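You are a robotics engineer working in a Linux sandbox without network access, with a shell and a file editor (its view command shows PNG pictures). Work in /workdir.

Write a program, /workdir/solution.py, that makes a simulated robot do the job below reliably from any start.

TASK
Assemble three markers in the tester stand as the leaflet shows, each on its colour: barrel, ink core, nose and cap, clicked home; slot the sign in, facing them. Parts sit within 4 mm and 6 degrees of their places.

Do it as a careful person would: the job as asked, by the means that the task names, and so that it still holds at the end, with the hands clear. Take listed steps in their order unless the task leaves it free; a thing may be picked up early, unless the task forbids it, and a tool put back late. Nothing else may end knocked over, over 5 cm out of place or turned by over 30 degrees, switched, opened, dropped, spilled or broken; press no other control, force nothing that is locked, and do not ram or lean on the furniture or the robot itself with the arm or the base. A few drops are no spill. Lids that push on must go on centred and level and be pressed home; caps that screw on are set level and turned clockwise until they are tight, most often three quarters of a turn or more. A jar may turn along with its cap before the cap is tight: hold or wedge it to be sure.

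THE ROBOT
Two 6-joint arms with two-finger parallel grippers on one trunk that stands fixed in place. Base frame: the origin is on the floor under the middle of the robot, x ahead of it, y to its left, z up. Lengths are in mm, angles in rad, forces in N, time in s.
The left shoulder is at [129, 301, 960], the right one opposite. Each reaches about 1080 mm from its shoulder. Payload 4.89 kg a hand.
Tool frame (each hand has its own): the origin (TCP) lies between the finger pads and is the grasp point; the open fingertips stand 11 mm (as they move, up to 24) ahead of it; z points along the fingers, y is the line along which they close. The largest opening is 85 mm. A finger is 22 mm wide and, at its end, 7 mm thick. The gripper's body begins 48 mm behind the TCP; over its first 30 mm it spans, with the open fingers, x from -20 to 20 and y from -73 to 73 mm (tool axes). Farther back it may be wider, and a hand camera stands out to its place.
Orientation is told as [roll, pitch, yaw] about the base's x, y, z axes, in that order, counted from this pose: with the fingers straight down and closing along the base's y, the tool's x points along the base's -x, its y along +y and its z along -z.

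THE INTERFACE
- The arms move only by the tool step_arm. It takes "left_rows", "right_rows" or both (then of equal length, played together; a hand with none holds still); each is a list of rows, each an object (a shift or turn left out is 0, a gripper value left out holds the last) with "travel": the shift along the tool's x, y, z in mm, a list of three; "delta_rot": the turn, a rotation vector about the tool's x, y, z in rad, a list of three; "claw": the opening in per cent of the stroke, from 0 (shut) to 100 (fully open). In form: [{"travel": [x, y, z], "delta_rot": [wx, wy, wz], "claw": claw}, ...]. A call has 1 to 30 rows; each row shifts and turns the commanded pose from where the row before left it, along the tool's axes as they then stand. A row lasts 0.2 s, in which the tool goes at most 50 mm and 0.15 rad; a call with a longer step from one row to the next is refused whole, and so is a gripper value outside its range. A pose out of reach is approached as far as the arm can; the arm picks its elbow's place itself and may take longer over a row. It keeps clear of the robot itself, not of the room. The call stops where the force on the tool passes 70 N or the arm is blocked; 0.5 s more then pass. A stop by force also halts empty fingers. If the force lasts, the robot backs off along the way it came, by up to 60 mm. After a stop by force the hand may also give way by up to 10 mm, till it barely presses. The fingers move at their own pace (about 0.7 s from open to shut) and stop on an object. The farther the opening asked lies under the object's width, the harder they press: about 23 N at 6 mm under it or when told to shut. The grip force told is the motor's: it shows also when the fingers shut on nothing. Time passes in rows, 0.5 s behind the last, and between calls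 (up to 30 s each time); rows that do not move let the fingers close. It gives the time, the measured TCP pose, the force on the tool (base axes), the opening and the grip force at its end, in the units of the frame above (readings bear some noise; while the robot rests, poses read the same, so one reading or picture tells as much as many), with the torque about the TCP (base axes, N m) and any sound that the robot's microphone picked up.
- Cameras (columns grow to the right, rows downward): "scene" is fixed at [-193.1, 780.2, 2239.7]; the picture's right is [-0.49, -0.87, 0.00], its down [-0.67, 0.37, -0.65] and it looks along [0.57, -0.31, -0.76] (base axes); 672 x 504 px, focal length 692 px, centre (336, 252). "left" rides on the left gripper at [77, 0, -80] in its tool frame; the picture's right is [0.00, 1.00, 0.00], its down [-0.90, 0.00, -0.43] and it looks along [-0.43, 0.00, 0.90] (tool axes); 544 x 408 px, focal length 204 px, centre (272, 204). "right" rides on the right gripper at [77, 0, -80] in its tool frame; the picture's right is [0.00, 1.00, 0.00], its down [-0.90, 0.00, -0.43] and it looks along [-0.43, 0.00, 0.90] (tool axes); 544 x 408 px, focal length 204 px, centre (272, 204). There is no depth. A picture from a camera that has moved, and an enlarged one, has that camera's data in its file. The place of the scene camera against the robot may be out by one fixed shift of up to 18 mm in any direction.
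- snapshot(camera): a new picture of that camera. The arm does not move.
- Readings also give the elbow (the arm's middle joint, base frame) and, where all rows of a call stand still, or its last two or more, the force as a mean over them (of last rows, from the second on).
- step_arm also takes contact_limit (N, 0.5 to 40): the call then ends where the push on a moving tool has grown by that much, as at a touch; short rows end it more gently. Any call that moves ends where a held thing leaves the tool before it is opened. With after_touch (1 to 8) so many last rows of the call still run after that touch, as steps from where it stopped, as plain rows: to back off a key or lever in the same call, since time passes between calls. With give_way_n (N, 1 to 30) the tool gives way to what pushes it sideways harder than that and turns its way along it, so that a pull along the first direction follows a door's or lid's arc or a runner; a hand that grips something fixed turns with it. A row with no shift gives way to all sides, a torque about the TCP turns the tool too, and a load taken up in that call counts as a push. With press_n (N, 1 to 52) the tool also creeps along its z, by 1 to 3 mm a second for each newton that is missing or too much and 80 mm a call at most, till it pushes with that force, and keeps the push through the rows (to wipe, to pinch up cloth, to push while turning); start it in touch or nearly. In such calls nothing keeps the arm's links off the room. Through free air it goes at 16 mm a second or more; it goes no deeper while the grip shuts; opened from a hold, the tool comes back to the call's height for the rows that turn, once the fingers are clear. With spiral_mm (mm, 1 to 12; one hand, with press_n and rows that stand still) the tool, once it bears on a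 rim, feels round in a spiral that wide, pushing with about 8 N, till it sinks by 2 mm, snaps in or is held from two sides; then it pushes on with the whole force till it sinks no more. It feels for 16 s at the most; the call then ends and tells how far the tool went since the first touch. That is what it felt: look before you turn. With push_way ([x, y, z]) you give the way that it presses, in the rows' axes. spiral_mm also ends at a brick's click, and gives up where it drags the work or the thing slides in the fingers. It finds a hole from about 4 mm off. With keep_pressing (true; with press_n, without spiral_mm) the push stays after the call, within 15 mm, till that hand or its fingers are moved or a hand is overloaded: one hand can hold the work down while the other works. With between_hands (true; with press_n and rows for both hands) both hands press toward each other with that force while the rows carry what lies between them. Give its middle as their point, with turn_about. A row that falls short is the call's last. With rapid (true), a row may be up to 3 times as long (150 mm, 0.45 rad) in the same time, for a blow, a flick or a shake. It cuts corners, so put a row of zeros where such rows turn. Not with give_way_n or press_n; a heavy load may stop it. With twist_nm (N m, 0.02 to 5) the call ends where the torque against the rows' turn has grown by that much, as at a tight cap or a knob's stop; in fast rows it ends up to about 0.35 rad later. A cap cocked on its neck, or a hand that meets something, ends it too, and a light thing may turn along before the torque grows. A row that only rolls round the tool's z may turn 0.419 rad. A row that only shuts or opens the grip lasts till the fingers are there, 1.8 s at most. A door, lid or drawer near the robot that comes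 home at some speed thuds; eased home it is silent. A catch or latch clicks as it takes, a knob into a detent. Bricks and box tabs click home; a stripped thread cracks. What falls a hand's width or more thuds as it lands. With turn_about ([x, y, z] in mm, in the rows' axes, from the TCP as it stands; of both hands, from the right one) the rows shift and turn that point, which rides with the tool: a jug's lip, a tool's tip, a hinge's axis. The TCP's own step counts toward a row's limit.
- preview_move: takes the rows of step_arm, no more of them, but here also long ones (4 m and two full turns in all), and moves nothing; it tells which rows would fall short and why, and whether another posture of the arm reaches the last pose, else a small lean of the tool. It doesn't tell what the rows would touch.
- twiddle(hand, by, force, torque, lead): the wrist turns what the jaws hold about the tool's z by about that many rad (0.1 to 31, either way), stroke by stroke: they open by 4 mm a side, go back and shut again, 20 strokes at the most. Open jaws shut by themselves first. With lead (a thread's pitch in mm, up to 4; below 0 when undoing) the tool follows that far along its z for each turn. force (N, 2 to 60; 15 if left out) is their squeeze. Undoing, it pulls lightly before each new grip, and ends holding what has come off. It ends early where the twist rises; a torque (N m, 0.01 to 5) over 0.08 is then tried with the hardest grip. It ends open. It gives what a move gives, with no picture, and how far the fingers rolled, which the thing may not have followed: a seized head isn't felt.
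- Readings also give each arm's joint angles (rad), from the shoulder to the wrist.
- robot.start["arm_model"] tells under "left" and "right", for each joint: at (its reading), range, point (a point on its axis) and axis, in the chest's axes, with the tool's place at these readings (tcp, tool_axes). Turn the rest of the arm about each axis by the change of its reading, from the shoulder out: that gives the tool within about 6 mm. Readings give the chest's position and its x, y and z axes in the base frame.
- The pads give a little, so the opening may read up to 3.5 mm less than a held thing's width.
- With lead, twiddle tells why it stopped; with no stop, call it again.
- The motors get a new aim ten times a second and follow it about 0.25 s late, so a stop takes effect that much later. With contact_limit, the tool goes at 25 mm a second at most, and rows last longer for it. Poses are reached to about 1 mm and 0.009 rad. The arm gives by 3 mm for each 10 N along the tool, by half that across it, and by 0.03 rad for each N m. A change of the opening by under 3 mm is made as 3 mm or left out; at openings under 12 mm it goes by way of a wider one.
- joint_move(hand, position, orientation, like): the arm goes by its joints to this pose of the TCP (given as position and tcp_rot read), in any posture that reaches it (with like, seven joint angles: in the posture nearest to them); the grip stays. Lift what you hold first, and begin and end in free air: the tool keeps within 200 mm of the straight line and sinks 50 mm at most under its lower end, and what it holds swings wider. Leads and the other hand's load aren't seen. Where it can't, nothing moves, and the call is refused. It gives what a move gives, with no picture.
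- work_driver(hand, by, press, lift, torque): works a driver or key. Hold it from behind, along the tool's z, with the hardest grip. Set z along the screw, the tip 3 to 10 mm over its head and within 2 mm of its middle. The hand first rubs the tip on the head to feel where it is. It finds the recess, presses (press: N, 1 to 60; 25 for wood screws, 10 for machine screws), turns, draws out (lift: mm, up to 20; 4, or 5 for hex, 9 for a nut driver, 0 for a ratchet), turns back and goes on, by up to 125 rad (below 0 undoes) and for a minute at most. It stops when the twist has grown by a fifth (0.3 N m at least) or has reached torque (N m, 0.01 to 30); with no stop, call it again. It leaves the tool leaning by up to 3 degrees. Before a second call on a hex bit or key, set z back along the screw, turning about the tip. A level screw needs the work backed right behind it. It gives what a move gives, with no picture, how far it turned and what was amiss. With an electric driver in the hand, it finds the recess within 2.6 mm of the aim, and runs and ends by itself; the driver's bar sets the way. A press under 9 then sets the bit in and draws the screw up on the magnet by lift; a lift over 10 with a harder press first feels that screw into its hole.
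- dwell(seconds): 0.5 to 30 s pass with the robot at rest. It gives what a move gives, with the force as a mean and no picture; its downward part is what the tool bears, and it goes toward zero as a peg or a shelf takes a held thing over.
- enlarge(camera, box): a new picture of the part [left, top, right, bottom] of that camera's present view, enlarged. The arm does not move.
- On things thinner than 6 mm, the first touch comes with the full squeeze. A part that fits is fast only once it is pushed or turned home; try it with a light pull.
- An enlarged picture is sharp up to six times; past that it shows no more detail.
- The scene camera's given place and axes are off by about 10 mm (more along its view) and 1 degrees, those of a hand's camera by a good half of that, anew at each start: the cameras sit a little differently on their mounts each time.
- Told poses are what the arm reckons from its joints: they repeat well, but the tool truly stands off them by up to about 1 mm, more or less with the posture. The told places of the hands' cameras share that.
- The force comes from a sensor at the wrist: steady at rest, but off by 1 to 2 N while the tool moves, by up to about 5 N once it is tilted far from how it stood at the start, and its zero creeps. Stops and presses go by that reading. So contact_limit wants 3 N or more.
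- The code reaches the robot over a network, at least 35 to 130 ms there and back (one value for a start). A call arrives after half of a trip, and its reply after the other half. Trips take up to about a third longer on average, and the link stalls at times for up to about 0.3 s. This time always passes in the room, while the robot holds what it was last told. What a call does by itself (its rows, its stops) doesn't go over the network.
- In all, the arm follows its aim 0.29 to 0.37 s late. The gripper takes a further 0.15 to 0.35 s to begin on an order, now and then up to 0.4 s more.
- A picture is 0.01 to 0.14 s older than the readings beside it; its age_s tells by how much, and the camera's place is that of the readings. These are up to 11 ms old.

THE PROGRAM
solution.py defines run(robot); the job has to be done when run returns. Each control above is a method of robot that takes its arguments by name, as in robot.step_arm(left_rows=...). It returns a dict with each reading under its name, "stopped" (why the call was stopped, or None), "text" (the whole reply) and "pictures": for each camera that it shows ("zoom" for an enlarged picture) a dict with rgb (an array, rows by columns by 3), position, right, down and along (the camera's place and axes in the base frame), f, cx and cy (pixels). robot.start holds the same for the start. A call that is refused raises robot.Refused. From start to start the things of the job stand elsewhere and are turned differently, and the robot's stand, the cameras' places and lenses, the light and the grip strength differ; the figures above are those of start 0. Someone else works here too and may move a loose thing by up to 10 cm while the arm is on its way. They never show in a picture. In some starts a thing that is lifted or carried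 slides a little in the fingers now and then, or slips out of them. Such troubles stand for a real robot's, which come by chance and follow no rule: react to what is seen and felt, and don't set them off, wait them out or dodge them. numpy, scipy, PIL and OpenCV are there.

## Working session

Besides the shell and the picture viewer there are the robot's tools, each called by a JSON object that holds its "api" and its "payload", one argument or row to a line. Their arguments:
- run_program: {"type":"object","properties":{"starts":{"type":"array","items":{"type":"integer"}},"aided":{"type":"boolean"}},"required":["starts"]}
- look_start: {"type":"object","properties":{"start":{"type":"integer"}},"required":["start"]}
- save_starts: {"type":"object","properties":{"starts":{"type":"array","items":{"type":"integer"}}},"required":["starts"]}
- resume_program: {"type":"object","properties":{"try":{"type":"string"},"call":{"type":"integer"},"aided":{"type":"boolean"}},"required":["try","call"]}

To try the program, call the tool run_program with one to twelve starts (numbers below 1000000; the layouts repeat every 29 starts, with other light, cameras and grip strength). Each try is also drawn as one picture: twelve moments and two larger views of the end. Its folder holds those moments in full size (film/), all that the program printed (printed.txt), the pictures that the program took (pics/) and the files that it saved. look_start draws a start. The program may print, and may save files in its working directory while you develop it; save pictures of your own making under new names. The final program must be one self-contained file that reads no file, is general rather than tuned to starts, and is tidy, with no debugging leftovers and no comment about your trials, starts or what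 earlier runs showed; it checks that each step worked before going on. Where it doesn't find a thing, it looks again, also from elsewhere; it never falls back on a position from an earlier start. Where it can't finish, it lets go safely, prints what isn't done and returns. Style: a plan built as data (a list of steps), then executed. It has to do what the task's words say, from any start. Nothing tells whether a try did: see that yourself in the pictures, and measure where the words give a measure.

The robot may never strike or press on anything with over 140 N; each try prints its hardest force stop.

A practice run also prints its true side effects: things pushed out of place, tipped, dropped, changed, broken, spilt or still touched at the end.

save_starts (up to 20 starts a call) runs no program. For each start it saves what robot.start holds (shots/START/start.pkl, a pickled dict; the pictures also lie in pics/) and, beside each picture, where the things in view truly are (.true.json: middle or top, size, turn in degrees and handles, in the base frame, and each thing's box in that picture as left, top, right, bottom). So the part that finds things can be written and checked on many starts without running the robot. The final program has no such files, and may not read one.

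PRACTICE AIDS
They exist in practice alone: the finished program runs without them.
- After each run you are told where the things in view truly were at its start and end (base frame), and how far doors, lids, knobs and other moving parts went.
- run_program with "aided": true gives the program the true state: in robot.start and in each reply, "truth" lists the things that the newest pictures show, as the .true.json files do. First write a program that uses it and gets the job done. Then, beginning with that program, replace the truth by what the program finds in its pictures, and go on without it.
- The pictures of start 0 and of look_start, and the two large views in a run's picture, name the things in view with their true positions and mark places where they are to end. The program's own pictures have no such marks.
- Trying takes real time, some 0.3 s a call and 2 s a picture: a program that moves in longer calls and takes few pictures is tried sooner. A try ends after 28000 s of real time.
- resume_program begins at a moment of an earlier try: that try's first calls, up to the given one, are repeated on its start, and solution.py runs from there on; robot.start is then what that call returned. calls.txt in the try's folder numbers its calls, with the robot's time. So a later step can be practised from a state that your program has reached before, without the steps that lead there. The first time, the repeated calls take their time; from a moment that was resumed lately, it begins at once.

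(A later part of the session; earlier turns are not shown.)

```bash
cd /workdir; ls; wc -l src/*.py; cat build.sh; cat src/a_kit.py
```

```text
__pycache__
build.sh
dev
pics
runs
shots
solution.py
src
src_v1
start0
v
  152 src/a_kit.py
  255 src/b_vision.py
  168 src/c_hand.py
  685 src/d_job.py
   71 src/z_debug.py
 1331 total
#!/bin/sh
cd /workdir
cat src/a_kit.py src/b_vision.py src/c_hand.py src/d_job.py > solution.py
[ "$1" = final ] || cat src/z_debug.py $1 >> solution.py
python -m py_compile solution.py && wc -l solution.py
"""Assemble three markers in the tester stand and slot the sign in behind them.

The left hand does the work, guided by its own camera, the wrist force and the
microphone. Lengths are in mm, angles in rad and forces in N.
"""
from collections import namedtuple
from itertools import chain, product

import cv2
import numpy as np
from scipy.ndimage import gaussian_filter1d, label, map_coordinates
from scipy.optimize import least_squares
from scipy.spatial.transform import Rotation

# ------------------------------------------------------------------ geometry

X, Y, UP = np.eye(3)
FINGERS_DOWN = np.diag([-1.0, 1.0, -1.0])


def unit(vector):
    return vector / np.linalg.norm(vector)


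def turned(rotation_vector):
    return Rotation.from_rotvec(rotation_vector).as_matrix()


def turn_between(start, end):
    """The rotation vector that takes one frame to another, in the first frame's axes."""
    return Rotation.from_matrix(start.T @ end).as_rotvec()


def frame_of(z, y):
    """The frame with this z axis whose y axis comes nearest to the given one."""
    x = unit(np.cross(y, z))
    return np.c_[x, np.cross(unit(z), x), unit(z)]


class Pose(namedtuple('Pose', 'origin frame')):
    """A place and three axes; a @ b is the pose b, given in the axes of a."""

    def __matmul__(self, other):
        return Pose(self.at(other.origin), self.frame @ other.frame)

    def at(self, points):
        return self.origin + np.asarray(points) @ self.frame.T

    def local(self, points):
        return (points - self.origin) @ self.frame

    def inverse(self):
        return Pose(self.local(np.zeros(3)), self.frame.T)

    def shifted(self, shift):
        return Pose(self.origin + shift, self.frame)


def grid(*spans):
    """Points that fill a box."""
    return np.array(list(product(*(np.linspace(*span, 5) for span in spans))))


def offset(x=0.0, y=0.0, z=0.0, turn=(0, 0, 0)):
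    return Pose(np.array([x, y, z], float), turned(turn))


# ------------------------------------------------------------------ the kit

# A shape is a list of convex sections, given by their corners in the thing's own axes.
Section = namedtuple('Section', 'corners surface')
PLAIN, COLOURED, SHADED = range(3)


def round_section(*outline, surface=COLOURED):
    """A body of revolution from (height, radius) pairs."""
    angles = np.linspace(0, 2 * np.pi, 48, endpoint=False)
    return Section(np.array([(r * np.cos(a), r * np.sin(a), h) for h, r in outline for a in angles]),
                   surface)


def box_section(xs, ys, zs):
    return Section(np.array(list(product(xs, ys, zs)), float), COLOURED)


def cut(shape, low):
    """What is left of a shape above a height."""
    return [Section(np.maximum(corners, [-np.inf, -np.inf, low]), surface)
            for corners, surface in shape if corners[:, 2].max() > low]


COLOURS = ('red', 'green', 'blue')

# From the part's foot:  hidden, what its rack covers; tips, where the fingertips end on it;
#                        waist, where it is gripped when it lies loose;
#                        ledge, where fingertips can push on it.
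# From the stand's top:  stored, its foot in the kit; entry, where the foot meets its place;
#                        seat, where the foot ends.
# click is the push that snaps it home.
Part = namedtuple('Part', 'name shape length width hidden tips waist stored entry seat click ledge reversible',
                  defaults=(0, 0, False))

BARREL = Part('barrel',
              [round_section((0, 8.9), (1.6, 10.45), (39.4, 10.45)),
               round_section((39.4, 10.47), (69.6, 10.47), surface=PLAIN),
               round_section((69.6, 10.45), (77.5, 10.45)),
               round_section((77.5, 8.55), (84.7, 8.55), (86, 7.25)),
               round_section((86, 6.5), surface=SHADED)],
              length=86, width=21, hidden=19, tips=58, waist=66, stored=-39.6, entry=0, seat=-30)
CORE = Part('ink core',
            [round_section((0, 4.55), (1.55, 6.1), (92.45, 6.1), (94, 4.55))],
            length=94, width=12.4, hidden=19, tips=76, waist=84, stored=-40.2, entry=56, seat=-26,
            reversible=True)
NOSE = Part('nose',
            [round_section((0, 10.45), (14, 10.45)),
             round_section((14, 8.15), (24, 8.15), (34, 4.2)),
             round_section((34, 2.45), (41, 2.45), (43.7, 1))],
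            length=44, width=21, hidden=0, tips=3, waist=11, stored=-32.6, entry=68, seat=48,
            click=22, ledge=14)
CAP = Part('cap',
           [round_section((0, 10.85), (36, 10.9), (40.5, 10.35), (42, 9.1))],
           length=42, width=22.2, hidden=0, tips=16, waist=26, stored=-32.6, entry=92, seat=62,
           click=20, ledge=42)
PARTS = (BARREL, CORE, NOSE, CAP)

# The stand's axes start in its middle ring: x towards the slot, y along the row of rings.
STAND_FRONT, STAND_HALF_LENGTH, RACK, BOARD, TABLE = 27, 95, -18.5, -44.5, -53.5
# What rises from the table, as (x from, x to, y from, y to, top): board, stand, racks and sign.
BLOCKS = [(-199, 81, -320, 320, BOARD), (-STAND_FRONT, 65, -STAND_HALF_LENGTH, STAND_HALF_LENGTH, 0),
          (-195, -3, 181, 219, RACK), (-195, -3, 261, 299, RACK), (38, 68, 148, 306, 143)]
RING_OUTER, RING_INNER, RING_PITCH = 17.1, 12.05, 58
RING = [round_section((0, RING_OUTER)), round_section((0.01, RING_INNER), surface=PLAIN)]
SLOT_BEHIND, SLOT_LENGTH, SLOT_WIDTH, SLOT_DEPTH = 51.6, 141, 3.5, 30
SLOT = [box_section((-SLOT_WIDTH / 2, SLOT_WIDTH / 2), (-SLOT_LENGTH, 0), (0,))]

# The sign's axes start at the left end of its foot: x out of its back, z up its edge.
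SIGN_WIDTH, SIGN_HEIGHT, SIGN_THICKNESS, SIGN_STORED = 140, 182, 2.8, -40.3
SIGN = [box_section((-SIGN_THICKNESS / 2, SIGN_THICKNESS / 2), (-SIGN_WIDTH, 0), (0, SIGN_HEIGHT))]
SIGN_PANEL = [box_section((-SIGN_THICKNESS / 2,), (2 - SIGN_WIDTH, -2), (35, 141))]


def end_over_end(part, pose):
    """The pose of a part that fills the same room the other way round."""
    return pose @ offset(z=part.length, turn=np.pi * Y)


def station(parts):
    """The shape of one place in the stand with these parts in it."""
    return RING + cut([Section(corners + part.seat * UP, surface)
                       for part in parts for corners, surface in part.shape], 0.02)
```

```bash
cd /workdir; cat src/b_vision.py src/c_hand.py
```

```text
# ------------------------------------------------------------------ seeing

# How purely a pixel shows each colour, and the level from which it counts as that colour.
TINTS = {
    'red': (lambda r, g, b: (r - g - 0.8 * np.abs(g - b)) / (r + 10), 0.3),
    'green': (lambda r, g, b: (g - np.maximum(r, 0.7 * b + 0.3 * r)) / (g + 10), 0.17),
    'blue': (lambda r, g, b: (b - 0.75 * g - 0.25 * r) / (b + 10), 0.25),
    'yellow': (lambda r, g, b: (g - b - np.abs(r - 1.15 * g)) / (g + 10), 0.35),
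    'white': (lambda r, g, b: (np.minimum(g, b) - np.maximum(r - g, 0)) / 100, 0.6),
    'black': (lambda r, g, b: 1 - r / 60, 0.6),
}


def colour_cast(rgb):
    """The colour cast of a picture, from its grey surfaces."""
    rgb = rgb.astype(np.float32)
    level = rgb.mean(2)
    grey = (level > 40) & (level < 235) & (np.ptp(rgb, axis=2) < 0.3 * level)
    return np.median(rgb[grey] / level[grey][:, None], axis=0) if grey.any() else np.ones(3)


class View:
    """A picture with its camera, whose axes are the picture's right, down and along."""

    def __init__(self, rgb, camera, focal, centre):
        self.rgb, self.camera, self.focal, self.centre = rgb, camera, focal, centre
        self.size = rgb.shape[:2]
        self.tints, self.labelled = {}, {}

    def project(self, points):
        local = self.camera.local(points)
        return self.centre + self.focal * local[..., :2] / np.maximum(local[..., 2:], 1)

    def rays(self, pixels):
        flat = (pixels - self.centre) / self.focal
        return np.concatenate([flat, np.ones_like(flat[..., :1])], -1) @ self.camera.frame.T

    def at_height(self, pixels, height):
        """Where the rays through these pixels meet a level plane."""
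        eye, rays = self.camera.origin, self.rays(pixels)
        return eye + rays * (height - eye[2]) / np.minimum(rays[..., 2:], -0.05)

    def pixels_per_mm(self, point):
        return self.focal / max(self.camera.local(point)[2], 1)

    def within(self, pixels, margin=0):
        return ((pixels >= margin) & (pixels <= np.array(self.size[::-1]) - 1 - margin)).all(-1)

    def tint(self, colour):
        if colour not in self.tints:
            self.tints[colour] = TINTS[colour][0](*np.moveaxis(self.rgb, 2, 0))
        return self.tints[colour]

    def patches(self, colour):
        """The connected patches of a colour: their label picture, areas and middles."""
        if colour not in self.labelled:
            mask = (self.tint(colour) > TINTS[colour][1]).astype(np.uint8)
            _, labels, stats, middles = cv2.connectedComponentsWithStats(mask, connectivity=4)
            self.labelled[colour] = labels, stats[:, cv2.CC_STAT_AREA], middles
        return self.labelled[colour]

    def spots(self, colour, height, least):
        """The middles of the patches that would cover so many square mm at a height."""
        _, areas, middles = self.patches(colour)
        return [middle for area, middle in zip(areas[1:], middles[1:])
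                if area > max(20, least * self.pixels_per_mm(self.at_height(middle, height)) ** 2)]

    def edges(self, colour, pixels, normals, span):
        """How far along each normal the colour ends, and whether it was seen to end."""
        steps = np.arange(-span - 2, span + 2.01, 0.5)
        spots = pixels[:, None] + steps[:, None] * normals[:, None]
        tint, *rgb = (map_coordinates(plane, [spots[..., 1], spots[..., 0]], order=1, mode='nearest')
                      for plane in (self.tint(colour), *np.moveaxis(self.rgb, 2, 0)))
        fall = np.maximum(-gaussian_filter1d(tint, 2.5, order=1, mode='nearest'), 0)
        strength = fall ** 2 * (np.gradient(rgb, axis=2) ** 2).sum(0)
        peak = steps[strength.argmax(1)]
        weight = strength * (np.abs(steps - peak[:, None]) <= 1.5) + 1e-12
        seen = (fall.max(1) > 0.012) & (np.abs(peak) <= span)
        return (weight * steps).sum(1) / weight.sum(1), seen


def paint(view, shape, pose):
    """The mask of a shape's surfaces, and the rim of each section in space."""
    eye_height = pose.local(view.camera.origin)[2]
    mask, rims = np.zeros(view.size, np.uint8), []
    for corners, surface in sorted(shape, key=lambda s: -abs(s.corners[:, 2].mean() - eye_height)):
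        points = pose.at(corners)
        pixels = np.clip(view.project(points), -20000, 20000).astype(np.float32)
        hull = cv2.convexHull(pixels, returnPoints=False)[:, 0]
        cv2.fillConvexPoly(mask, np.int32(np.round(pixels[hull] * 16)), surface, shift=4)
        rims.append(points[hull])
    return mask, rims


def border(view, shape, pose):
    """Points in space at which a shape's colour ends, with outward normals in the picture."""
    mask, rims = paint(view, shape, pose)
    points, normals = [], []
    for rim in rims:
        rim = np.vstack([rim, rim[:1]])
        lengths = np.linalg.norm(np.diff(rim, axis=0), axis=1)
        run = np.r_[0, np.cumsum(lengths)]
        pitch = 2.5 / view.pixels_per_mm(rim.mean(0))
        marks = np.arange(pitch / 2, run[-1] - pitch / 2, pitch)
        before, here, after = (np.stack([np.interp(marks + lead * pitch, run, c) for c in rim.T], 1)
                               for lead in (-0.4, 0, 0.4))
        tangents = view.project(after) - view.project(before)
        points.append(here)
        normals.append(tangents[:, ::-1] * [1, -1] / (np.hypot(*tangents.T)[:, None] + 1e-9))
    points, normals = np.vstack(points), np.vstack(normals)
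    pixels = view.project(points)
    inner, outer = (map_coordinates(mask, (pixels + lead * normals).T[::-1], order=0).astype(int)
                    for lead in (-1.5, 1.5))
    keep = (inner + outer == COLOURED) & view.within(pixels, 4)
    return points[keep], (normals * (inner - outer)[:, None])[keep]


def overlap(view, colour, shape, pose):
    """How well a shape explains the colour patches that it touches, from 0 to 1."""
    mask, rims = paint(view, shape, pose)
    if view.within(view.project(np.vstack(rims))).mean() < 0.8:
        return 0.0
    labels, areas, _ = view.patches(colour)
    covered, shaded = (np.bincount(labels[mask == surface], minlength=len(areas))
                       for surface in (COLOURED, SHADED))
    return covered[1:].sum() / max(covered[0] + (areas - shaded)[1:][covered[1:] > 0].sum(), 1)


def refine(views, colour, shape, start, shift, turn=(0, 0, 0), pivot=(0, 0, 0), using=None,
           spans=(4, 2, 1)):
    """Fit a shape's outline to the colour edges in the views.

    shift and turn (about pivot) are the likely errors of start, in its own axes; using
    picks the outline's points that count; spans are the distances searched, pass by pass.
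    Returns the pose and the share of the outline that lies on an edge.
    """
    slack = np.maximum(np.r_[shift, turn], 1e-5)
    pose, change, share = start, np.zeros(6), 0.0
    for span in spans:
        slopes, gaps, total = [], [], 0
        for view in views:
            points, normals = border(view, shape, pose)
            keep = using(pose.local(points)) if using else np.ones(len(points), bool)
            if not keep.any():
                continue
            points, normals, total = points[keep], normals[keep], total + keep.sum()
            scale, pixels = view.pixels_per_mm(points.mean(0)), view.project(points)
            offsets, seen = view.edges(colour, pixels, normals, max(span * scale, 2))
            slope = np.stack([((view.project(points + axis) - pixels) * normals).sum(1)
                              for axis in start.frame.T], 1) / scale
            levers = (points - pose.at(pivot)) @ start.frame
            slopes.append(np.c_[slope, np.cross(levers, slope)][seen])
            gaps.append(offsets[seen] / scale)
        if sum(map(len, gaps)) < 3:
            return start, 0.0
        slopes, gaps, step = np.vstack(slopes), np.concatenate(gaps), np.zeros(6)
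        for width in np.geomspace(2 * span, span / 4, 7):
            weight = 400 / len(gaps) / (1 + ((gaps - slopes @ step) / width) ** 2) ** 2
            step = np.linalg.solve((slopes.T * weight) @ slopes + np.diag(slack ** -2),
                                   (slopes.T * weight) @ gaps - change / slack ** 2)
        change += step
        pose = start @ offset(*(change[:3] + pivot), turn=change[3:]) @ offset(*np.negative(pivot))
        share = (np.abs(gaps - slopes @ step) < 0.6).sum() / total
    return pose, share


def coloured_centres(shape):
    return [section.corners.mean(0) for section in shape if section.surface == COLOURED]


def search(view, colour, shape, height, frames, turn=(0, 0, 0)):
    """The (overlap, pose) pairs of a shape with its origin at this height, the best first."""
    centres, found = coloured_centres(shape), []
    for middle in view.spots(colour, height, 40):
        guesses = [Pose(view.at_height(middle, height + (frame @ centre)[2]) - frame @ centre, frame)
                   for frame in frames for centre in centres]
        scores = [overlap(view, colour, shape, guess) for guess in guesses]
        for best in np.argsort(scores)[::-1][:2]:
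            if scores[best] > 0.25:
                level = 10 * (np.abs(guesses[best].frame[2]) < 0.7)
                pose, _ = refine([view], colour, shape, guesses[best], level, turn,
                                 np.mean(centres, 0), spans=(8, 4, 2))
                found.append((overlap(view, colour, shape, pose), pose))
    return sorted(found, key=lambda item: -item[0])


def lumps(views, colour, cells):
    """The middles of the largest bodies of a colour in a block of cells, from views round it."""
    solid = np.isfinite(cells[..., 0])
    for view in views:
        pixels = view.project(cells[solid])
        solid[solid] = map_coordinates(view.patches(colour)[0], pixels.T[::-1], order=0) > 0
    bodies, _ = label(solid)
    sizes = np.bincount(bodies.ravel())[1:]
    return [cells[bodies == body + 1].mean(0) for body in np.argsort(-sizes)[:3] if sizes[body] > 40]


def cover(view, colour, shape, pose):
    """The share of a shape's coloured surface at which the view shows that colour."""
    inside = paint(view, shape, pose)[0] == COLOURED
    return np.count_nonzero(view.patches(colour)[0][inside]) / max(inside.sum(), 1)


def search_loose(views, colour, shape, cells):
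    """The (match, pose) pairs of a shape that lies anyhow within a block of cells, the best first."""
    frames = [turned(heading * UP) @ turned(tilt * Y) for tilt in np.arange(7) * np.pi / 6
              for heading in np.arange(12 if np.sin(tilt) > 0.1 else 1) * np.pi / 6]
    centres, found = coloured_centres(shape), []
    for point in lumps(views, colour, cells):
        guesses = [Pose(point - frame @ centre, frame) for frame in frames for centre in centres]
        guesses.sort(key=lambda guess: -sum(overlap(view, colour, shape, guess) for view in views))
        for guess, along in product(guesses[:4], (0, -10, 10)):
            pose, share = refine(views, colour, shape, guess @ offset(z=along), (10, 10, 10),
                                 (0.3, 0.3, 0), np.mean(centres, 0), spans=(8, 5, 3, 2, 1))
            found.append((share * min(cover(view, colour, shape, pose) for view in views), pose))
    return sorted(found, key=lambda item: -item[0])


def solve_mount(views, stand, places):
    """The camera's error on its mount and the stand's pose, from views of the empty rings.

    Also returns the scatter of the rings' edges round that solution.
    """
    edges = []
    for view, colour in product(views, COLOURS):
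        matches = search(view, colour, RING, stand.origin[2], [stand.frame])
        if not matches:
            continue
        ring, share = refine([view], colour, RING, matches[0][1], (20, 20, 20))
        if share > 0.6:
            points, normals = border(view, RING, ring)
            pixels = view.project(points)
            offsets, seen = view.edges(colour, pixels, normals, 3)
            outer = np.linalg.norm(points - ring.origin, axis=1) > (RING_OUTER + RING_INNER) / 2
            edges.append((view, colour, (pixels + offsets[:, None] * normals)[seen], outer[seen]))
    if len(edges) < 2 * len(views):
        return offset(), stand, np.inf

    def poses(x):
        return offset(*x[:3], turn=x[3:6]), stand @ offset(*x[6:9], turn=x[9] * UP)

    def misfit(x):
        error, base = poses(x)
        gaps = []
        for view, colour, pixels, outer in edges:
            centre = base.at(places[colour] * Y)
            true_view = View(view.rgb, view.camera @ error, view.focal, view.centre)
            radii = np.linalg.norm(true_view.at_height(pixels, centre[2]) - centre, axis=1)
            gaps.append(radii - np.where(outer, RING_OUTER + x[10], RING_INNER + x[11]))
        return np.concatenate(gaps)

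    fit = least_squares(misfit, np.zeros(12), loss='soft_l1', f_scale=0.2, x_scale='jac')
    return (*poses(fit.x), np.percentile(np.abs(fit.fun), 95))


# ------------------------------------------------------------------ the hand

STROKE, TIP_AHEAD, FINGER_HALF_WIDTH = 85, 24, 11
WRIST_BEHIND, WRIST_LINK, WRIST_ASIDE = 242, 100, 134
EASY_STRETCH, FULL_STRETCH = 803, 815


class Trouble(Exception):
    """Something did not go as it should."""


class Lost(Trouble):
    """The thing that was held is no longer in the fingers."""


def tip_drop(frame):
    """How far the lowest corner of the nearly shut fingers lies under the tool point."""
    return TIP_AHEAD * abs(frame[2, 2]) + FINGER_HALF_WIDTH * abs(frame[2, 0])


def hand_points(opening):
    """Points of the fingertips, and of the hand behind them, in the tool's axes."""
    half = opening / 2
    tips = [grid((-FINGER_HALF_WIDTH, FINGER_HALF_WIDTH), (side * half, side * (half + 7)), (0, TIP_AHEAD))
            for side in (-1, 1)]
    rest = [grid((-x, x), (-y, y), z) for x, y, z in (
        (9, half + 14, (-12, 10)), (12, half + 24, (-48, -14)), (20, half + 35, (-78, -48)),
        (39, 45, (-180, -78)), (55, 55, (-300, -180)))]
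    camera = grid((40, 100), (-25, 25), (-110, -62))
    return np.vstack(tips), np.vstack(rest + [camera])


class Hand:
    """One arm with its gripper and camera. Every move starts from the measured pose."""

    def __init__(self, robot, side):
        self.robot, self.side = robot, side
        start = robot.start
        self.snaps = 0
        self.read(start)
        self.shoulder = (np.array(start['chest position'])
                         + np.array(start['arm_model'][side]['point'][0]) @ np.array(start['chest axes']))
        picture = start['pictures'][side]
        self.lens = picture['f'], np.array([picture['cx'], picture['cy']]), picture['rgb'].shape[1::-1]
        self.told_mount = self.pose.inverse() @ self.camera_of(picture)
        self.mount = self.told_mount
        self.cast = colour_cast(picture['rgb'])

    @staticmethod
    def camera_of(picture):
        return Pose(np.array(picture['position'], float),
                    frame_of(np.array(picture['along'], float), np.array(picture['down'], float)))

    def read(self, reply):
        angles = reply[self.side + '_tcp_rot']
        self.pose = Pose(np.array(reply[self.side + '_position'], float),
                         Rotation.from_euler('xyz', angles).as_matrix() @ FINGERS_DOWN)
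        self.opening = reply[self.side + '_grip_width']
        self.snaps += any(line.startswith('heard') and ('snap' in line or 'click' in line)
                          for line in reply['text'].splitlines())

    def play(self, rows, **options):
        """Run the rows; returns whether they ran to their end."""
        for first in range(0, len(rows), 30):
            reply = self.robot.step_arm(**{self.side + '_rows': rows[first:first + 30]}, **options)
            self.read(reply)
            if 'left the tool' in str(reply['stopped']):
                raise Lost('it slipped out of the fingers')
            if reply['stopped']:
                return False
        return True

    def stretch(self, pose):
        """How far the wrist lies from the shoulder at this pose of the tool."""
        wrist = pose.at(-WRIST_BEHIND * UP) - self.shoulder
        heading = (np.arctan2(wrist[1], wrist[0])
                   + np.arcsin(min(WRIST_ASIDE / np.hypot(*wrist[:2]), 1)))
        aside = turned(heading * UP) @ Y
        link = unit(np.cross(pose.frame[:, 2], aside))
        return np.linalg.norm(wrist + WRIST_ASIDE * aside - WRIST_LINK * link)

    def reachable(self, pose):
        """The pose, drawn towards the shoulder as far as the arm needs."""
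        while self.stretch(pose) > EASY_STRETCH:
            pose = pose.shifted(10 * unit(self.shoulder - pose.origin) * [1, 1, 0])
        return pose

    def rows_along(self, way, step, about=offset()):
        """Rows through the tool's poses; the pose `about`, which rides with it, goes straight."""
        rows, last = [], self.pose
        for pose in way:
            start, end = last @ about, pose @ about
            turn = turn_between(start.frame, end.frame)
            count = int(1 + max(np.linalg.norm(pose.origin - last.origin) / step,
                                np.linalg.norm(turn) / 0.13))
            for share in np.linspace(0, 1, count + 1)[1:]:
                here = Pose(start.origin + share * (end.origin - start.origin),
                            start.frame @ turned(share * turn)) @ about.inverse()
                rows.append({'travel': last.local(here.origin).tolist(),
                             'delta_rot': turn_between(last.frame, here.frame).tolist()})
                last = here
        return rows

    def move(self, *way, step=40, opening=None):
        """Go through free air from pose to pose and come to rest."""
        if max(map(self.stretch, way)) > FULL_STRETCH:
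            raise Trouble('a place that the hand has to go to is out of reach')
        for stage in (way, way[-1:], way[-1:]):
            rows = self.rows_along(stage, step) + [{'travel': [0, 0, 0]}] * 2
            if opening is not None:
                rows[0]['claw'] = 100 * opening / STROKE
            if not self.play(rows):
                raise Trouble('a move was stopped on its way')
            if np.linalg.norm(self.pose.origin - way[-1].origin) < 3.5:
                return
        raise Trouble('the arm does not get to where it is sent')

    def rise(self, height, step=25):
        """Go straight up to a height, if the hand is under it."""
        if self.pose.origin[2] < height - 2:
            self.move(self.pose.shifted((height - self.pose.origin[2]) * UP), step=step)

    def settle(self, pose, about=offset(), tolerance=0.55):
        """Move, then trim the place until the pose `about`, riding with the tool, is exact."""
        self.move(pose, step=15)
        for _ in range(4):
            error = pose.at(about.origin) - self.pose.at(about.origin)
            twist = turn_between(self.pose.frame, pose.frame)
            twist *= np.abs(twist) > 0.006
            if np.hypot(*error[:2]) < tolerance and abs(error[2]) < 0.8 and not twist.any():
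                return
            travel = self.pose.frame.T @ error - np.cross(twist, about.origin)
            self.play([{'travel': (0.7 * travel).tolist(), 'delta_rot': (0.7 * twist).tolist()}]
                      + [{'travel': [0, 0, 0]}] * 2)

    def feel(self, pose, limit=4, step=3, about=offset()):
        """Go slowly and stop at a touch; returns whether the way was free."""
        return self.play(self.rows_along([pose], step, about), contact_limit=limit)

    def press(self, force, rows=10):
        """Push straight down."""
        self.play([{'travel': [0, 0, 0]}] * rows, press_n=force,
                  push_way=(self.pose.frame.T @ -UP).tolist())

    def grip(self, opening):
        self.play([{'claw': 100 * opening / STROKE}])

    def look(self, points, margin):
        """A picture, enlarged to show one or more points with a margin round them."""
        focal, centre, size = self.lens
        local = (self.pose @ self.mount).local(np.atleast_2d(points))
        scale = focal / np.maximum(local[:, 2:], 30)
        low, high = ((local[:, :2] - margin) * scale).min(0), ((local[:, :2] + margin) * scale).max(0)
        box = np.array(size) * np.clip(((high - low) / size).max(), 1 / 6, 1)
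        corner = np.clip(centre + (low + high - box) / 2, 0, size - box)
        picture = self.robot.enlarge(camera=self.side,
                                     box=[int(v) for v in (*corner, *(corner + box))])['pictures']['zoom']
        self.pose = Pose(self.pose.origin, self.camera_of(picture).frame @ self.told_mount.frame.T)
        rgb = cv2.GaussianBlur(picture['rgb'].astype(np.float32), (0, 0), 0.8) / self.cast
        return View(rgb, self.pose @ self.mount, picture['f'],
                    np.array([picture['cx'], picture['cy']]) - 0.5)

    def aimed(self, point, frame, distance, rise=0.0):
        """The tool pose that puts a point this far before the camera, `rise` over its axis."""
        ray = self.mount.at(distance * unit(np.array([0, -rise, 1])))
        return Pose(point - frame @ ray, frame)
```

```bash
cd /workdir; sed -n 1,380p src/d_job.py
```

```text
# ------------------------------------------------------------------ the job

# Heights of the tool point over the stand's top: clear of the sign, and for looking round.
CRUISE, LOOKOUT = 185, 250
# Parts are carried along a lane before the stand, their feet just clear of the racks and pegs.
LANE, LOW = -65, -9
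# Where to look for the stand, from the left shoulder, and for other things, from the stand.
STAND_LOOKOUTS = [(600, -120, 100), (720, -120, 100), (600, -400, 100), (600, 160, 100), (400, -120, 100)]
KIT_LOOKOUTS = [(-90, 240), (-90, -240), (-90, 0), (-230, 150), (-230, -150), (40, 200), (40, -200),
                (-90, 450), (-90, -450), (-330, 0)]
# Views of the rings for the camera's mount: turn of the tool, distance, shift along the row.
MOUNT_VIEWS = [((0, 0, 0), 280, 110), ((0, 0, 0), 280, -110), ((0, 0, 0), 190, 0),
               ((0, 0, 1.4), 200, 0), ((0, 0, -1.4), 200, 0), ((0, -0.4, 0), 190, 0),
               ((0.25, 0, 0), 190, 0)]
# Where to try in turn when a part does not go in at the place that was measured.
NUDGES = [(0, 0), (0, 0), (0.9, 0), (-0.9, 0), (0, 0.9), (0, -0.9), (1.8, 0), (-1.8, 0),
          (1.2, 1.2), (-1.2, -1.2), (1.2, -1.2), (-1.2, 1.2)]
SIGN_NUDGES = [0, 0, 0.6, -0.6, 1.2, -1.2, 1.8, -1.8]
# For loose parts: the free middle of the board, from the stand; the height from which the
# fingers feel their way down; and the angles to try between the tool and the part's axis.
CLEARING, APPROACH = -115, 50
LEANS = (0, 0.2, 0.4, 0.6, 0.8, 0.95, 1.2, np.pi / 2, 1.95, 2.35)

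# A direct grip is one in which the part can be seated without being laid down again.
Grip = namedtuple('Grip', 'part tool opening direct')


class Job:
    def __init__(self, robot):
        self.hand, self.spare_hand = Hand(robot, 'left'), Hand(robot, 'right')
        self.stand = None                       # the stand's pose
        self.places = {}                        # each ring's place along the stand
        self.fitted = {colour: [] for colour in COLOURS}
        self.overviews = []
        self.hold = None                        # the held thing's pose in the tool's axes
        self.taken_at = None                    # the tool's pose when it was taken

    # -------------------------------------------------------------- looking round

    def level(self, height):
        return self.stand.origin[2] + height

    def at_level(self, pose, height):
        return pose.shifted((self.level(height) - pose.origin[2]) * UP)

    def place(self, colour):
        return self.stand @ offset(y=self.places[colour])

    def at_stand(self, point):
        """Whether a point lies on the stand or right behind it."""
        x, y, _ = self.stand.local(point)
        return x > -STAND_FRONT and abs(y) < STAND_HALF_LENGTH + 25

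    def travel(self, pose, opening=None):
        """Go to a pose by way of a height that clears the kit."""
        self.hand.rise(min(self.level(CRUISE), pose.origin[2]))
        self.hand.move(pose, opening=opening)

    def overview(self, point):
        """A wide, slanting picture of a point's surroundings, which is also kept."""
        frame = self.stand.frame @ turned(-0.35 * Y) @ FINGERS_DOWN
        self.travel(self.hand.reachable(self.hand.aimed(point, frame, 380, rise=0.2)),
                    None if self.hold else STROKE)
        self.overviews = [self.hand.look(point, 150)] + self.overviews[:3]
        return self.overviews[0]

    def look_round(self, near=None, count=None):
        """Wide pictures of the table, one by one; from a point outwards if one is given."""
        points = [self.stand.at((x, y, -30)) for x, y in KIT_LOOKOUTS]
        if near is not None:
            points = [near] + sorted(points, key=lambda point: np.linalg.norm(point - near))
        return map(self.overview, points[:count])

    def spot_stand(self, view, height):
        """Take the stand's pose from a view, if three places stand in a row in it."""
        options = [[pose.origin for score, pose
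                    in search(view, colour, station(self.fitted[colour]), height, [np.eye(3)])[:4]
                    if score > 0.45] for colour in COLOURS]
        for rings in map(np.array, product(*options)):
            middle = rings.mean(0)
            frame = frame_of(UP, np.linalg.svd(rings - middle)[2][0])
            if frame[:, 0] @ (middle - self.hand.shoulder) < 0:
                frame = frame @ turned(np.pi * UP)
            across, along, _ = ((rings - middle) @ frame).T
            if np.abs(across).max() < 4 and np.abs(np.sort(along) / RING_PITCH - [-1, 0, 1]).max() < 0.12:
                if self.stand is None:
                    eye = view.camera.origin
                    middle = eye + (middle - eye) * 2 * RING_PITCH / np.ptp(along)
                self.stand = Pose(middle, frame)
                self.places = dict(zip(COLOURS, np.round(along / RING_PITCH) * RING_PITCH))
                return True
        return False

    def find_stand_again(self):
        for view in self.look_round(self.stand.origin):
            if self.spot_stand(view, self.level(0)):
                return
        raise Trouble('the stand is not to be seen')

    def measure_place(self, colour):
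        """The pose of what stands in a place, with the stand's pose brought up to date."""
        shape, guess = station(self.fitted[colour]), self.place(colour)
        top = max(corners[:, 2].max() for corners, _ in shape)
        view = self.hand.look(guess.at([0 * UP, top * UP]), 26)
        for shift in product((0, -4, 4), repeat=2):
            ring, share = refine([view], colour, shape, guess @ offset(*shift), (4, 4, 0), spans=(3, 2, 1),
                                 using=lambda p: np.hypot(p[:, 0], p[:, 1]) > RING_OUTER - 1)
            if share > 0.7:
                break
        else:
            return None
        self.stand = self.stand.shifted(ring.origin - guess.origin)
        if not self.fitted[colour]:
            return ring
        return refine([view], colour, shape, ring, (0.6, 0.6, 0.3), (0.01, 0.01, 0),
                      using=lambda p: p[:, 2] > 35, spans=(2.5, 1))[0]

    # -------------------------------------------------------------- getting ready

    def park(self):
        """Take the right hand out of the way."""
        spare = self.spare_hand
        spare.move(Pose(spare.shoulder + [390, -30, 140], FINGERS_DOWN))

    def find_stand(self):
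        hand = self.hand
        for spot in STAND_LOOKOUTS:
            hand.rise(hand.shoulder[2] + spot[2])
            hand.move(Pose(hand.shoulder + spot, FINGERS_DOWN), opening=STROKE)
            ahead = hand.pose.origin + [120, 0, -260]
            view = hand.look(ahead, 200)
            if any(self.spot_stand(view, view.camera.origin[2] - depth)
                   for depth in (340, 290, 400, 250, 470)):
                return
        raise Trouble('the stand is not to be seen')

    def calibrate(self):
        """Find how the camera sits on the hand, and the stand's exact pose with it."""
        hand = self.hand
        for _ in range(3):
            views = []
            for turn, distance, shift in MOUNT_VIEWS:
                frame = self.stand.frame @ turned(turn) @ FINGERS_DOWN
                hand.move(hand.reachable(hand.aimed(self.stand.at(shift * Y), frame, distance)))
                views.append(hand.look(self.stand.origin, 85))
            error, stand, scatter = solve_mount(views, self.stand, self.places)
            if scatter < 0.6:
                hand.mount, self.stand = hand.mount @ error, stand
                return
            self.find_stand_again()
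        raise Trouble('the views of the rings do not agree')

    # -------------------------------------------------------------- markers

    def spot_part(self, view, part, colour):
        """The places at which a view seems to show this part standing, the likeliest first."""
        matches = {kind.name: search(view, colour, cut(kind.shape, kind.hidden),
                                     self.level(kind.stored), [self.stand.frame])
                   for kind in PARTS if abs(kind.length - part.length) < 15}
        return [pose for score, pose in matches[part.name]
                if score > 0.65 and not self.at_stand(pose.origin) and not any(
                    rival > score and np.linalg.norm(other.origin - pose.origin) < 35
                    for found in matches.values() for rival, other in found)]

    def hover_height(self, part):
        """The height of a part's foot over its place at which the camera sees both."""
        return max(part.entry + 35, 55)

    def pace(self, part):
        """The step per row at which a part is carried: the more slender, the slower."""
        return 0.8 * part.width

    def reaches_place(self, part, colour, grip):
        """Whether a part held with the tool at this pose in its axes gets over its place."""
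        hover = self.place(colour) @ offset(x=8, z=self.hover_height(part))
        return self.hand.stretch(hover @ grip) < EASY_STRETCH

    def grip_for(self, part, pose, colour):
        """The tool's pose in a stored part's axes, leaning as little as the reach allows."""
        for lean in np.arange(0, 0.75, 0.05):
            frame = turned(-lean * Y) @ FINGERS_DOWN
            grip = Pose(np.array([-15 * np.sin(lean), 0, part.tips + tip_drop(frame)]), frame)
            if (self.reaches_place(part, colour, grip)
                    and self.hand.stretch(self.at_level(pose @ grip, CRUISE)) < EASY_STRETCH):
                return grip
        return None

    def close_on(self, part, pose, tool):
        """Go down round a part and grip it; returns whether it is held."""
        hand, opening = self.hand, self.hand.opening
        if not hand.feel(tool, limit=6, step=5):
            return False
        hand.settle(tool, tolerance=0.7)
        hand.grip(0)
        if abs(hand.opening - part.width) > 3.5:
            hand.grip(opening)
            return False
        self.hold, self.taken_at = tool.inverse() @ pose, tool
        return True

    def take(self, part, colour, pose):
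        """Take a stored part after two closer looks; returns whether it is held."""
        hand = self.hand
        grip = self.grip_for(part, pose, colour)
        if grip is None:
            return False
        hand.rise(self.level(CRUISE))
        for height, margin in ((CRUISE, 50), (part.stored + part.length + TIP_AHEAD + 16, 38)):
            hand.move(self.at_level(pose @ grip, height), opening=part.width + 20)
            view, before = hand.look(pose.at(0.6 * part.length * UP), margin), pose
            pose, share = refine([view], colour, cut(part.shape, part.hidden), pose, (4, 4, 0.3),
                                 (0.003, 0.003, 0), part.length * UP,
                                 using=lambda p: p[:, 2] > 1.2 * part.hidden - 1)
            if share < 0.65:
                return False
        return np.linalg.norm(pose.origin - before.origin) < 1.5 and self.close_on(part, pose, pose @ grip)

    def come_before(self, part, colour, *feet):
        """Take the held part, by way of these places of its foot, up to the front of its place."""
        feet += ((LANE, self.places[colour], self.hover_height(part)),)
        self.hand.move(*(self.stand @ offset(*foot) @ self.hold.inverse() for foot in feet),
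                       step=self.pace(part))

    def carry(self, part, colour):
        """Lift a part off its rack or peg and take it low over the board to the stand."""
        side = np.sign(self.stand.local(self.hand.pose.origin)[1])
        self.hand.move(self.hand.pose.shifted((LOW - self.foot_height()) * UP), step=10)
        self.come_before(part, colour, (LANE, side * (STAND_HALF_LENGTH + 25), LOW),
                         (LANE, self.places[colour], LOW))

    def fetch_stored(self, part, colour):
        """Bring a part from its rack or peg, seen in the wide pictures at hand or in new ones."""
        for view in chain(self.overviews, self.look_round(count=3)):
            for pose in self.spot_part(view, part, colour):
                if self.take(part, colour, pose):
                    self.carry(part, colour)
                    return True
        return False

    # -------------------------------------------------------------- loose parts

    def measure_loose(self, part, colour, point):
        """The pose of a part that lies or stands anyhow near a point, or None."""
        hand, views = self.hand, []
        hand.rise(self.level(CRUISE))
        for side in (-1, 1):
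            above = Pose(point + self.stand.frame @ [-10, 120 * side, 0], self.stand.frame @ FINGERS_DOWN)
            hand.move(hand.reachable(self.at_level(above, CRUISE + 20)), opening=STROKE)
            views.append(hand.look([point, point + (part.length + 30) * UP], 85))
        cells = point + np.moveaxis(np.mgrid[-90:90:3, -90:90:3, -21:130:3], 0, -1)
        x, y, z = np.moveaxis(self.place(colour).local(cells), -1, 0)
        cells[(np.hypot(x, y) < RING_OUTER + 2) & (z < part.entry + 12)] = np.nan
        for match, pose in search_loose(views, colour, part.shape, cells):
            x, y, z = self.place(colour).local(pose.at(part.length / 2 * UP))
            if match > 0.55 and z > (part.entry if np.hypot(x, y) < 10 else TABLE + 3):
                return pose
        return None

    def find_loose(self, part, colour, near):
        """The pose of a part that is neither stored nor in its place, sought from a point outwards."""
        tried, height = [], self.level(BOARD + 10)
        for view in self.look_round(near):
            points = [view.at_height(spot, height) for spot in view.spots(colour, height, 150)]
            points = [point for point in points
                      if all(np.linalg.norm(point - other) > 25 for other in tried)]
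            for point in sorted(points, key=lambda point: np.linalg.norm(point - near))[:4]:
                tried.append(point)
                pose = self.measure_loose(part, colour, point)
                if pose:
                    return pose
        raise Trouble('it is nowhere to be seen')

    def clearance(self, points):
        """How far the lowest of these points lies over the table and what stands on it."""
        x, y, z = self.stand.local(points).T
        tops = [(place, part.seat + part.length) for colour, place in self.places.items()
                for part in self.fitted[colour]]
        blocks = BLOCKS + [(-12, 12, place - 12, place + 12, top) for place, top in tops]
        ground = [np.where((x0 - 2 < x) & (x < x1 + 2) & (y0 - 2 < y) & (y < y1 + 2), top, TABLE)
                  for x0, x1, y0, y1, top in blocks]
        return (z - np.max(ground, axis=0)).min()

    def loose_grips(self, part, colour, pose):
        """The ways to grip a loose part, the best first."""
        axis, grips = pose.frame[:, 2], []
        level = np.cross(UP, axis) if abs(axis[2]) < 0.99 else self.stand.frame[:, 1]
        in_open = abs(self.stand.local(pose.at(part.waist * UP))[1]) < 75
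        for lean, spin, flip in product(LEANS, np.arange(24) * np.pi / 12, (0, np.pi)):
            spun = Pose(pose.origin, frame_of(axis, level) @ turned(spin * UP))
            frame = spun.frame @ turned(-lean * Y) @ FINGERS_DOWN @ turned(flip * UP)
            slant, facing = np.arccos(np.clip(-frame[2, 2], -1, 1)), frame[:, 1] @ self.stand.frame[:, 1]
            if slant > 0.95 or abs(frame[2, 1]) > 0.3 or facing < -0.75:
                continue
            for height, gap in product((part.waist, part.length / 2, 5, part.length - 5), (12, 6)):
                tool = self.clear_grip(spun.at(height * UP), frame, part.width + gap)
                if tool is None:
                    continue
                direct = (height == part.waist and not flip and lean < 1
                          and self.reaches_place(part, colour, spun.inverse() @ tool))
                if direct or lean > 0.7:
                    cost = slant + 0.5 * lean * direct + 3 * abs(frame[2, 1]) - 0.2 * facing - gap / 12
                    cost += abs(height - part.waist) / 100 - 2 * (direct and (in_open or slant < 0.45))
                    grips.append((cost, Grip(spun, tool, part.width + gap, direct)))
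                    break
        return [grip for _, grip in sorted(grips, key=lambda item: item[0])]

    def clear_grip(self, point, frame, opening):
        """The tool's pose with a point between its pads and the hand clear of all, or None."""
        tips, rest = hand_points(opening)
        tool = Pose(point - 12 * frame[:, 2], frame)
        tool = tool.shifted(max(1.5 - self.clearance(tool.at(tips)), 0) * UP)
        aside, _, deep = tool.local(point)
        if (abs(aside) > 9.5 or deep > 22 or self.clearance(tool.at(rest)) < 1
                or self.hand.stretch(tool.shifted(APPROACH * UP)) > FULL_STRETCH):
            return None
        return tool

    def come_over(self, tool, opening):
        """Bring the hand from above to a little over a low pose."""
        hand = self.hand
        hand.move(hand.reachable(self.at_level(tool, CRUISE)), opening=opening)
        hand.move(tool.shifted(APPROACH * UP), step=25)

    def shove(self, part, pose):
        """Push a part that the fingers cannot get round by one end, out towards the open board."""
        hand, middle, shoves = self.hand, pose.at(part.length / 2 * UP), []
        outwards = unit((self.stand.at((CLEARING, 0, 0)) - middle) * [1, 1, 0])
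        for sense, lean, aside in product((1, -1), (0, 0.2, 0.4, 0.6), (0, 4, 8)):
            along = sense * unit(pose.frame[:, 2] * [1, 1, 0])
            across = unit(outwards - along * (along @ outwards))
            closing = along * np.sign(along @ self.stand.frame[:, 1])
            frame = frame_of(-np.cos(lean) * UP - np.sin(lean) * across, closing)
            start = middle - (part.length / 2 + 18) * along + aside * across
            way = 60 * along + 20 * across
            tool = self.clear_grip(start, frame, 0)
            if tool and self.clear_grip(start + way, frame, 0):
                shoves.append((lean + aside / 20 - way @ outwards / 100, tool, way))
        if not shoves:
            raise Trouble('it lies where the fingers cannot get at it')
        _, tool, way = min(shoves, key=lambda item: item[0])
        self.come_over(tool, 0)
        if hand.feel(tool, limit=6, step=5):
            hand.feel(tool.shifted(way), limit=6, step=4)
        hand.move(hand.pose.shifted(APPROACH * UP), step=10)

    def lies_as_seen(self, part, colour, pose):
        """Whether a look from close by agrees with a pose, down to which end is which."""
        view = self.hand.look(pose.at([0 * UP, part.length * UP]), 22)
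        shares = [refine([view], colour, part.shape, guess, (1, 1, 1), (0.02, 0.02, 0), part.length / 2 * UP,
                         spans=(2.5, 1.5, 1))[1] for guess in (pose, end_over_end(part, pose))]
        return shares[0] > 0.5

    def bring_to_clearing(self, frame):
        """Lift what is held, take it over the free middle of the board and turn the tool there."""
        hand = self.hand
        x, y, _ = self.stand.local(hand.pose.origin)
        height = 70 if x < -STAND_FRONT and abs(y) < STAND_HALF_LENGTH + 35 else CRUISE
        hand.move(hand.pose.shifted(25 * UP), step=10)
        over = self.stand.at((CLEARING, 0, height))
        hand.move(hand.reachable(self.at_level(hand.pose, height)), Pose(over, hand.pose.frame),
                  Pose(over, frame), step=25)

    def lay_down(self, part):
        """Lay the held part on the board, square to the stand; returns where its foot lies."""
        hand = self.hand
        middle = self.stand @ offset(CLEARING, 0, BOARD + part.width / 2)
        poses = [middle @ offset(turn=heading * UP) @ offset(-part.waist, turn=np.pi / 2 * Y)
                 for heading in (np.pi / 2, -np.pi / 2)]
        tool = min((pose @ self.hold.inverse() for pose in poses),
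                   key=lambda tool: np.linalg.norm(turn_between(hand.pose.frame, tool.frame)))
        self.bring_to_clearing(tool.frame)
        hand.move(tool.shifted(20 * UP), step=20)
        hand.feel(tool.shifted(-3 * UP))
        foot = hand.pose.at(self.hold.origin)
        self.let_go(part.width + 12)
        hand.move(hand.pose.shifted(40 * UP), step=10)
        return foot

    def fetch_loose(self, part, colour, near):
        """Pick a part up from wherever it has come to rest, and bring it upright to the stand."""
```

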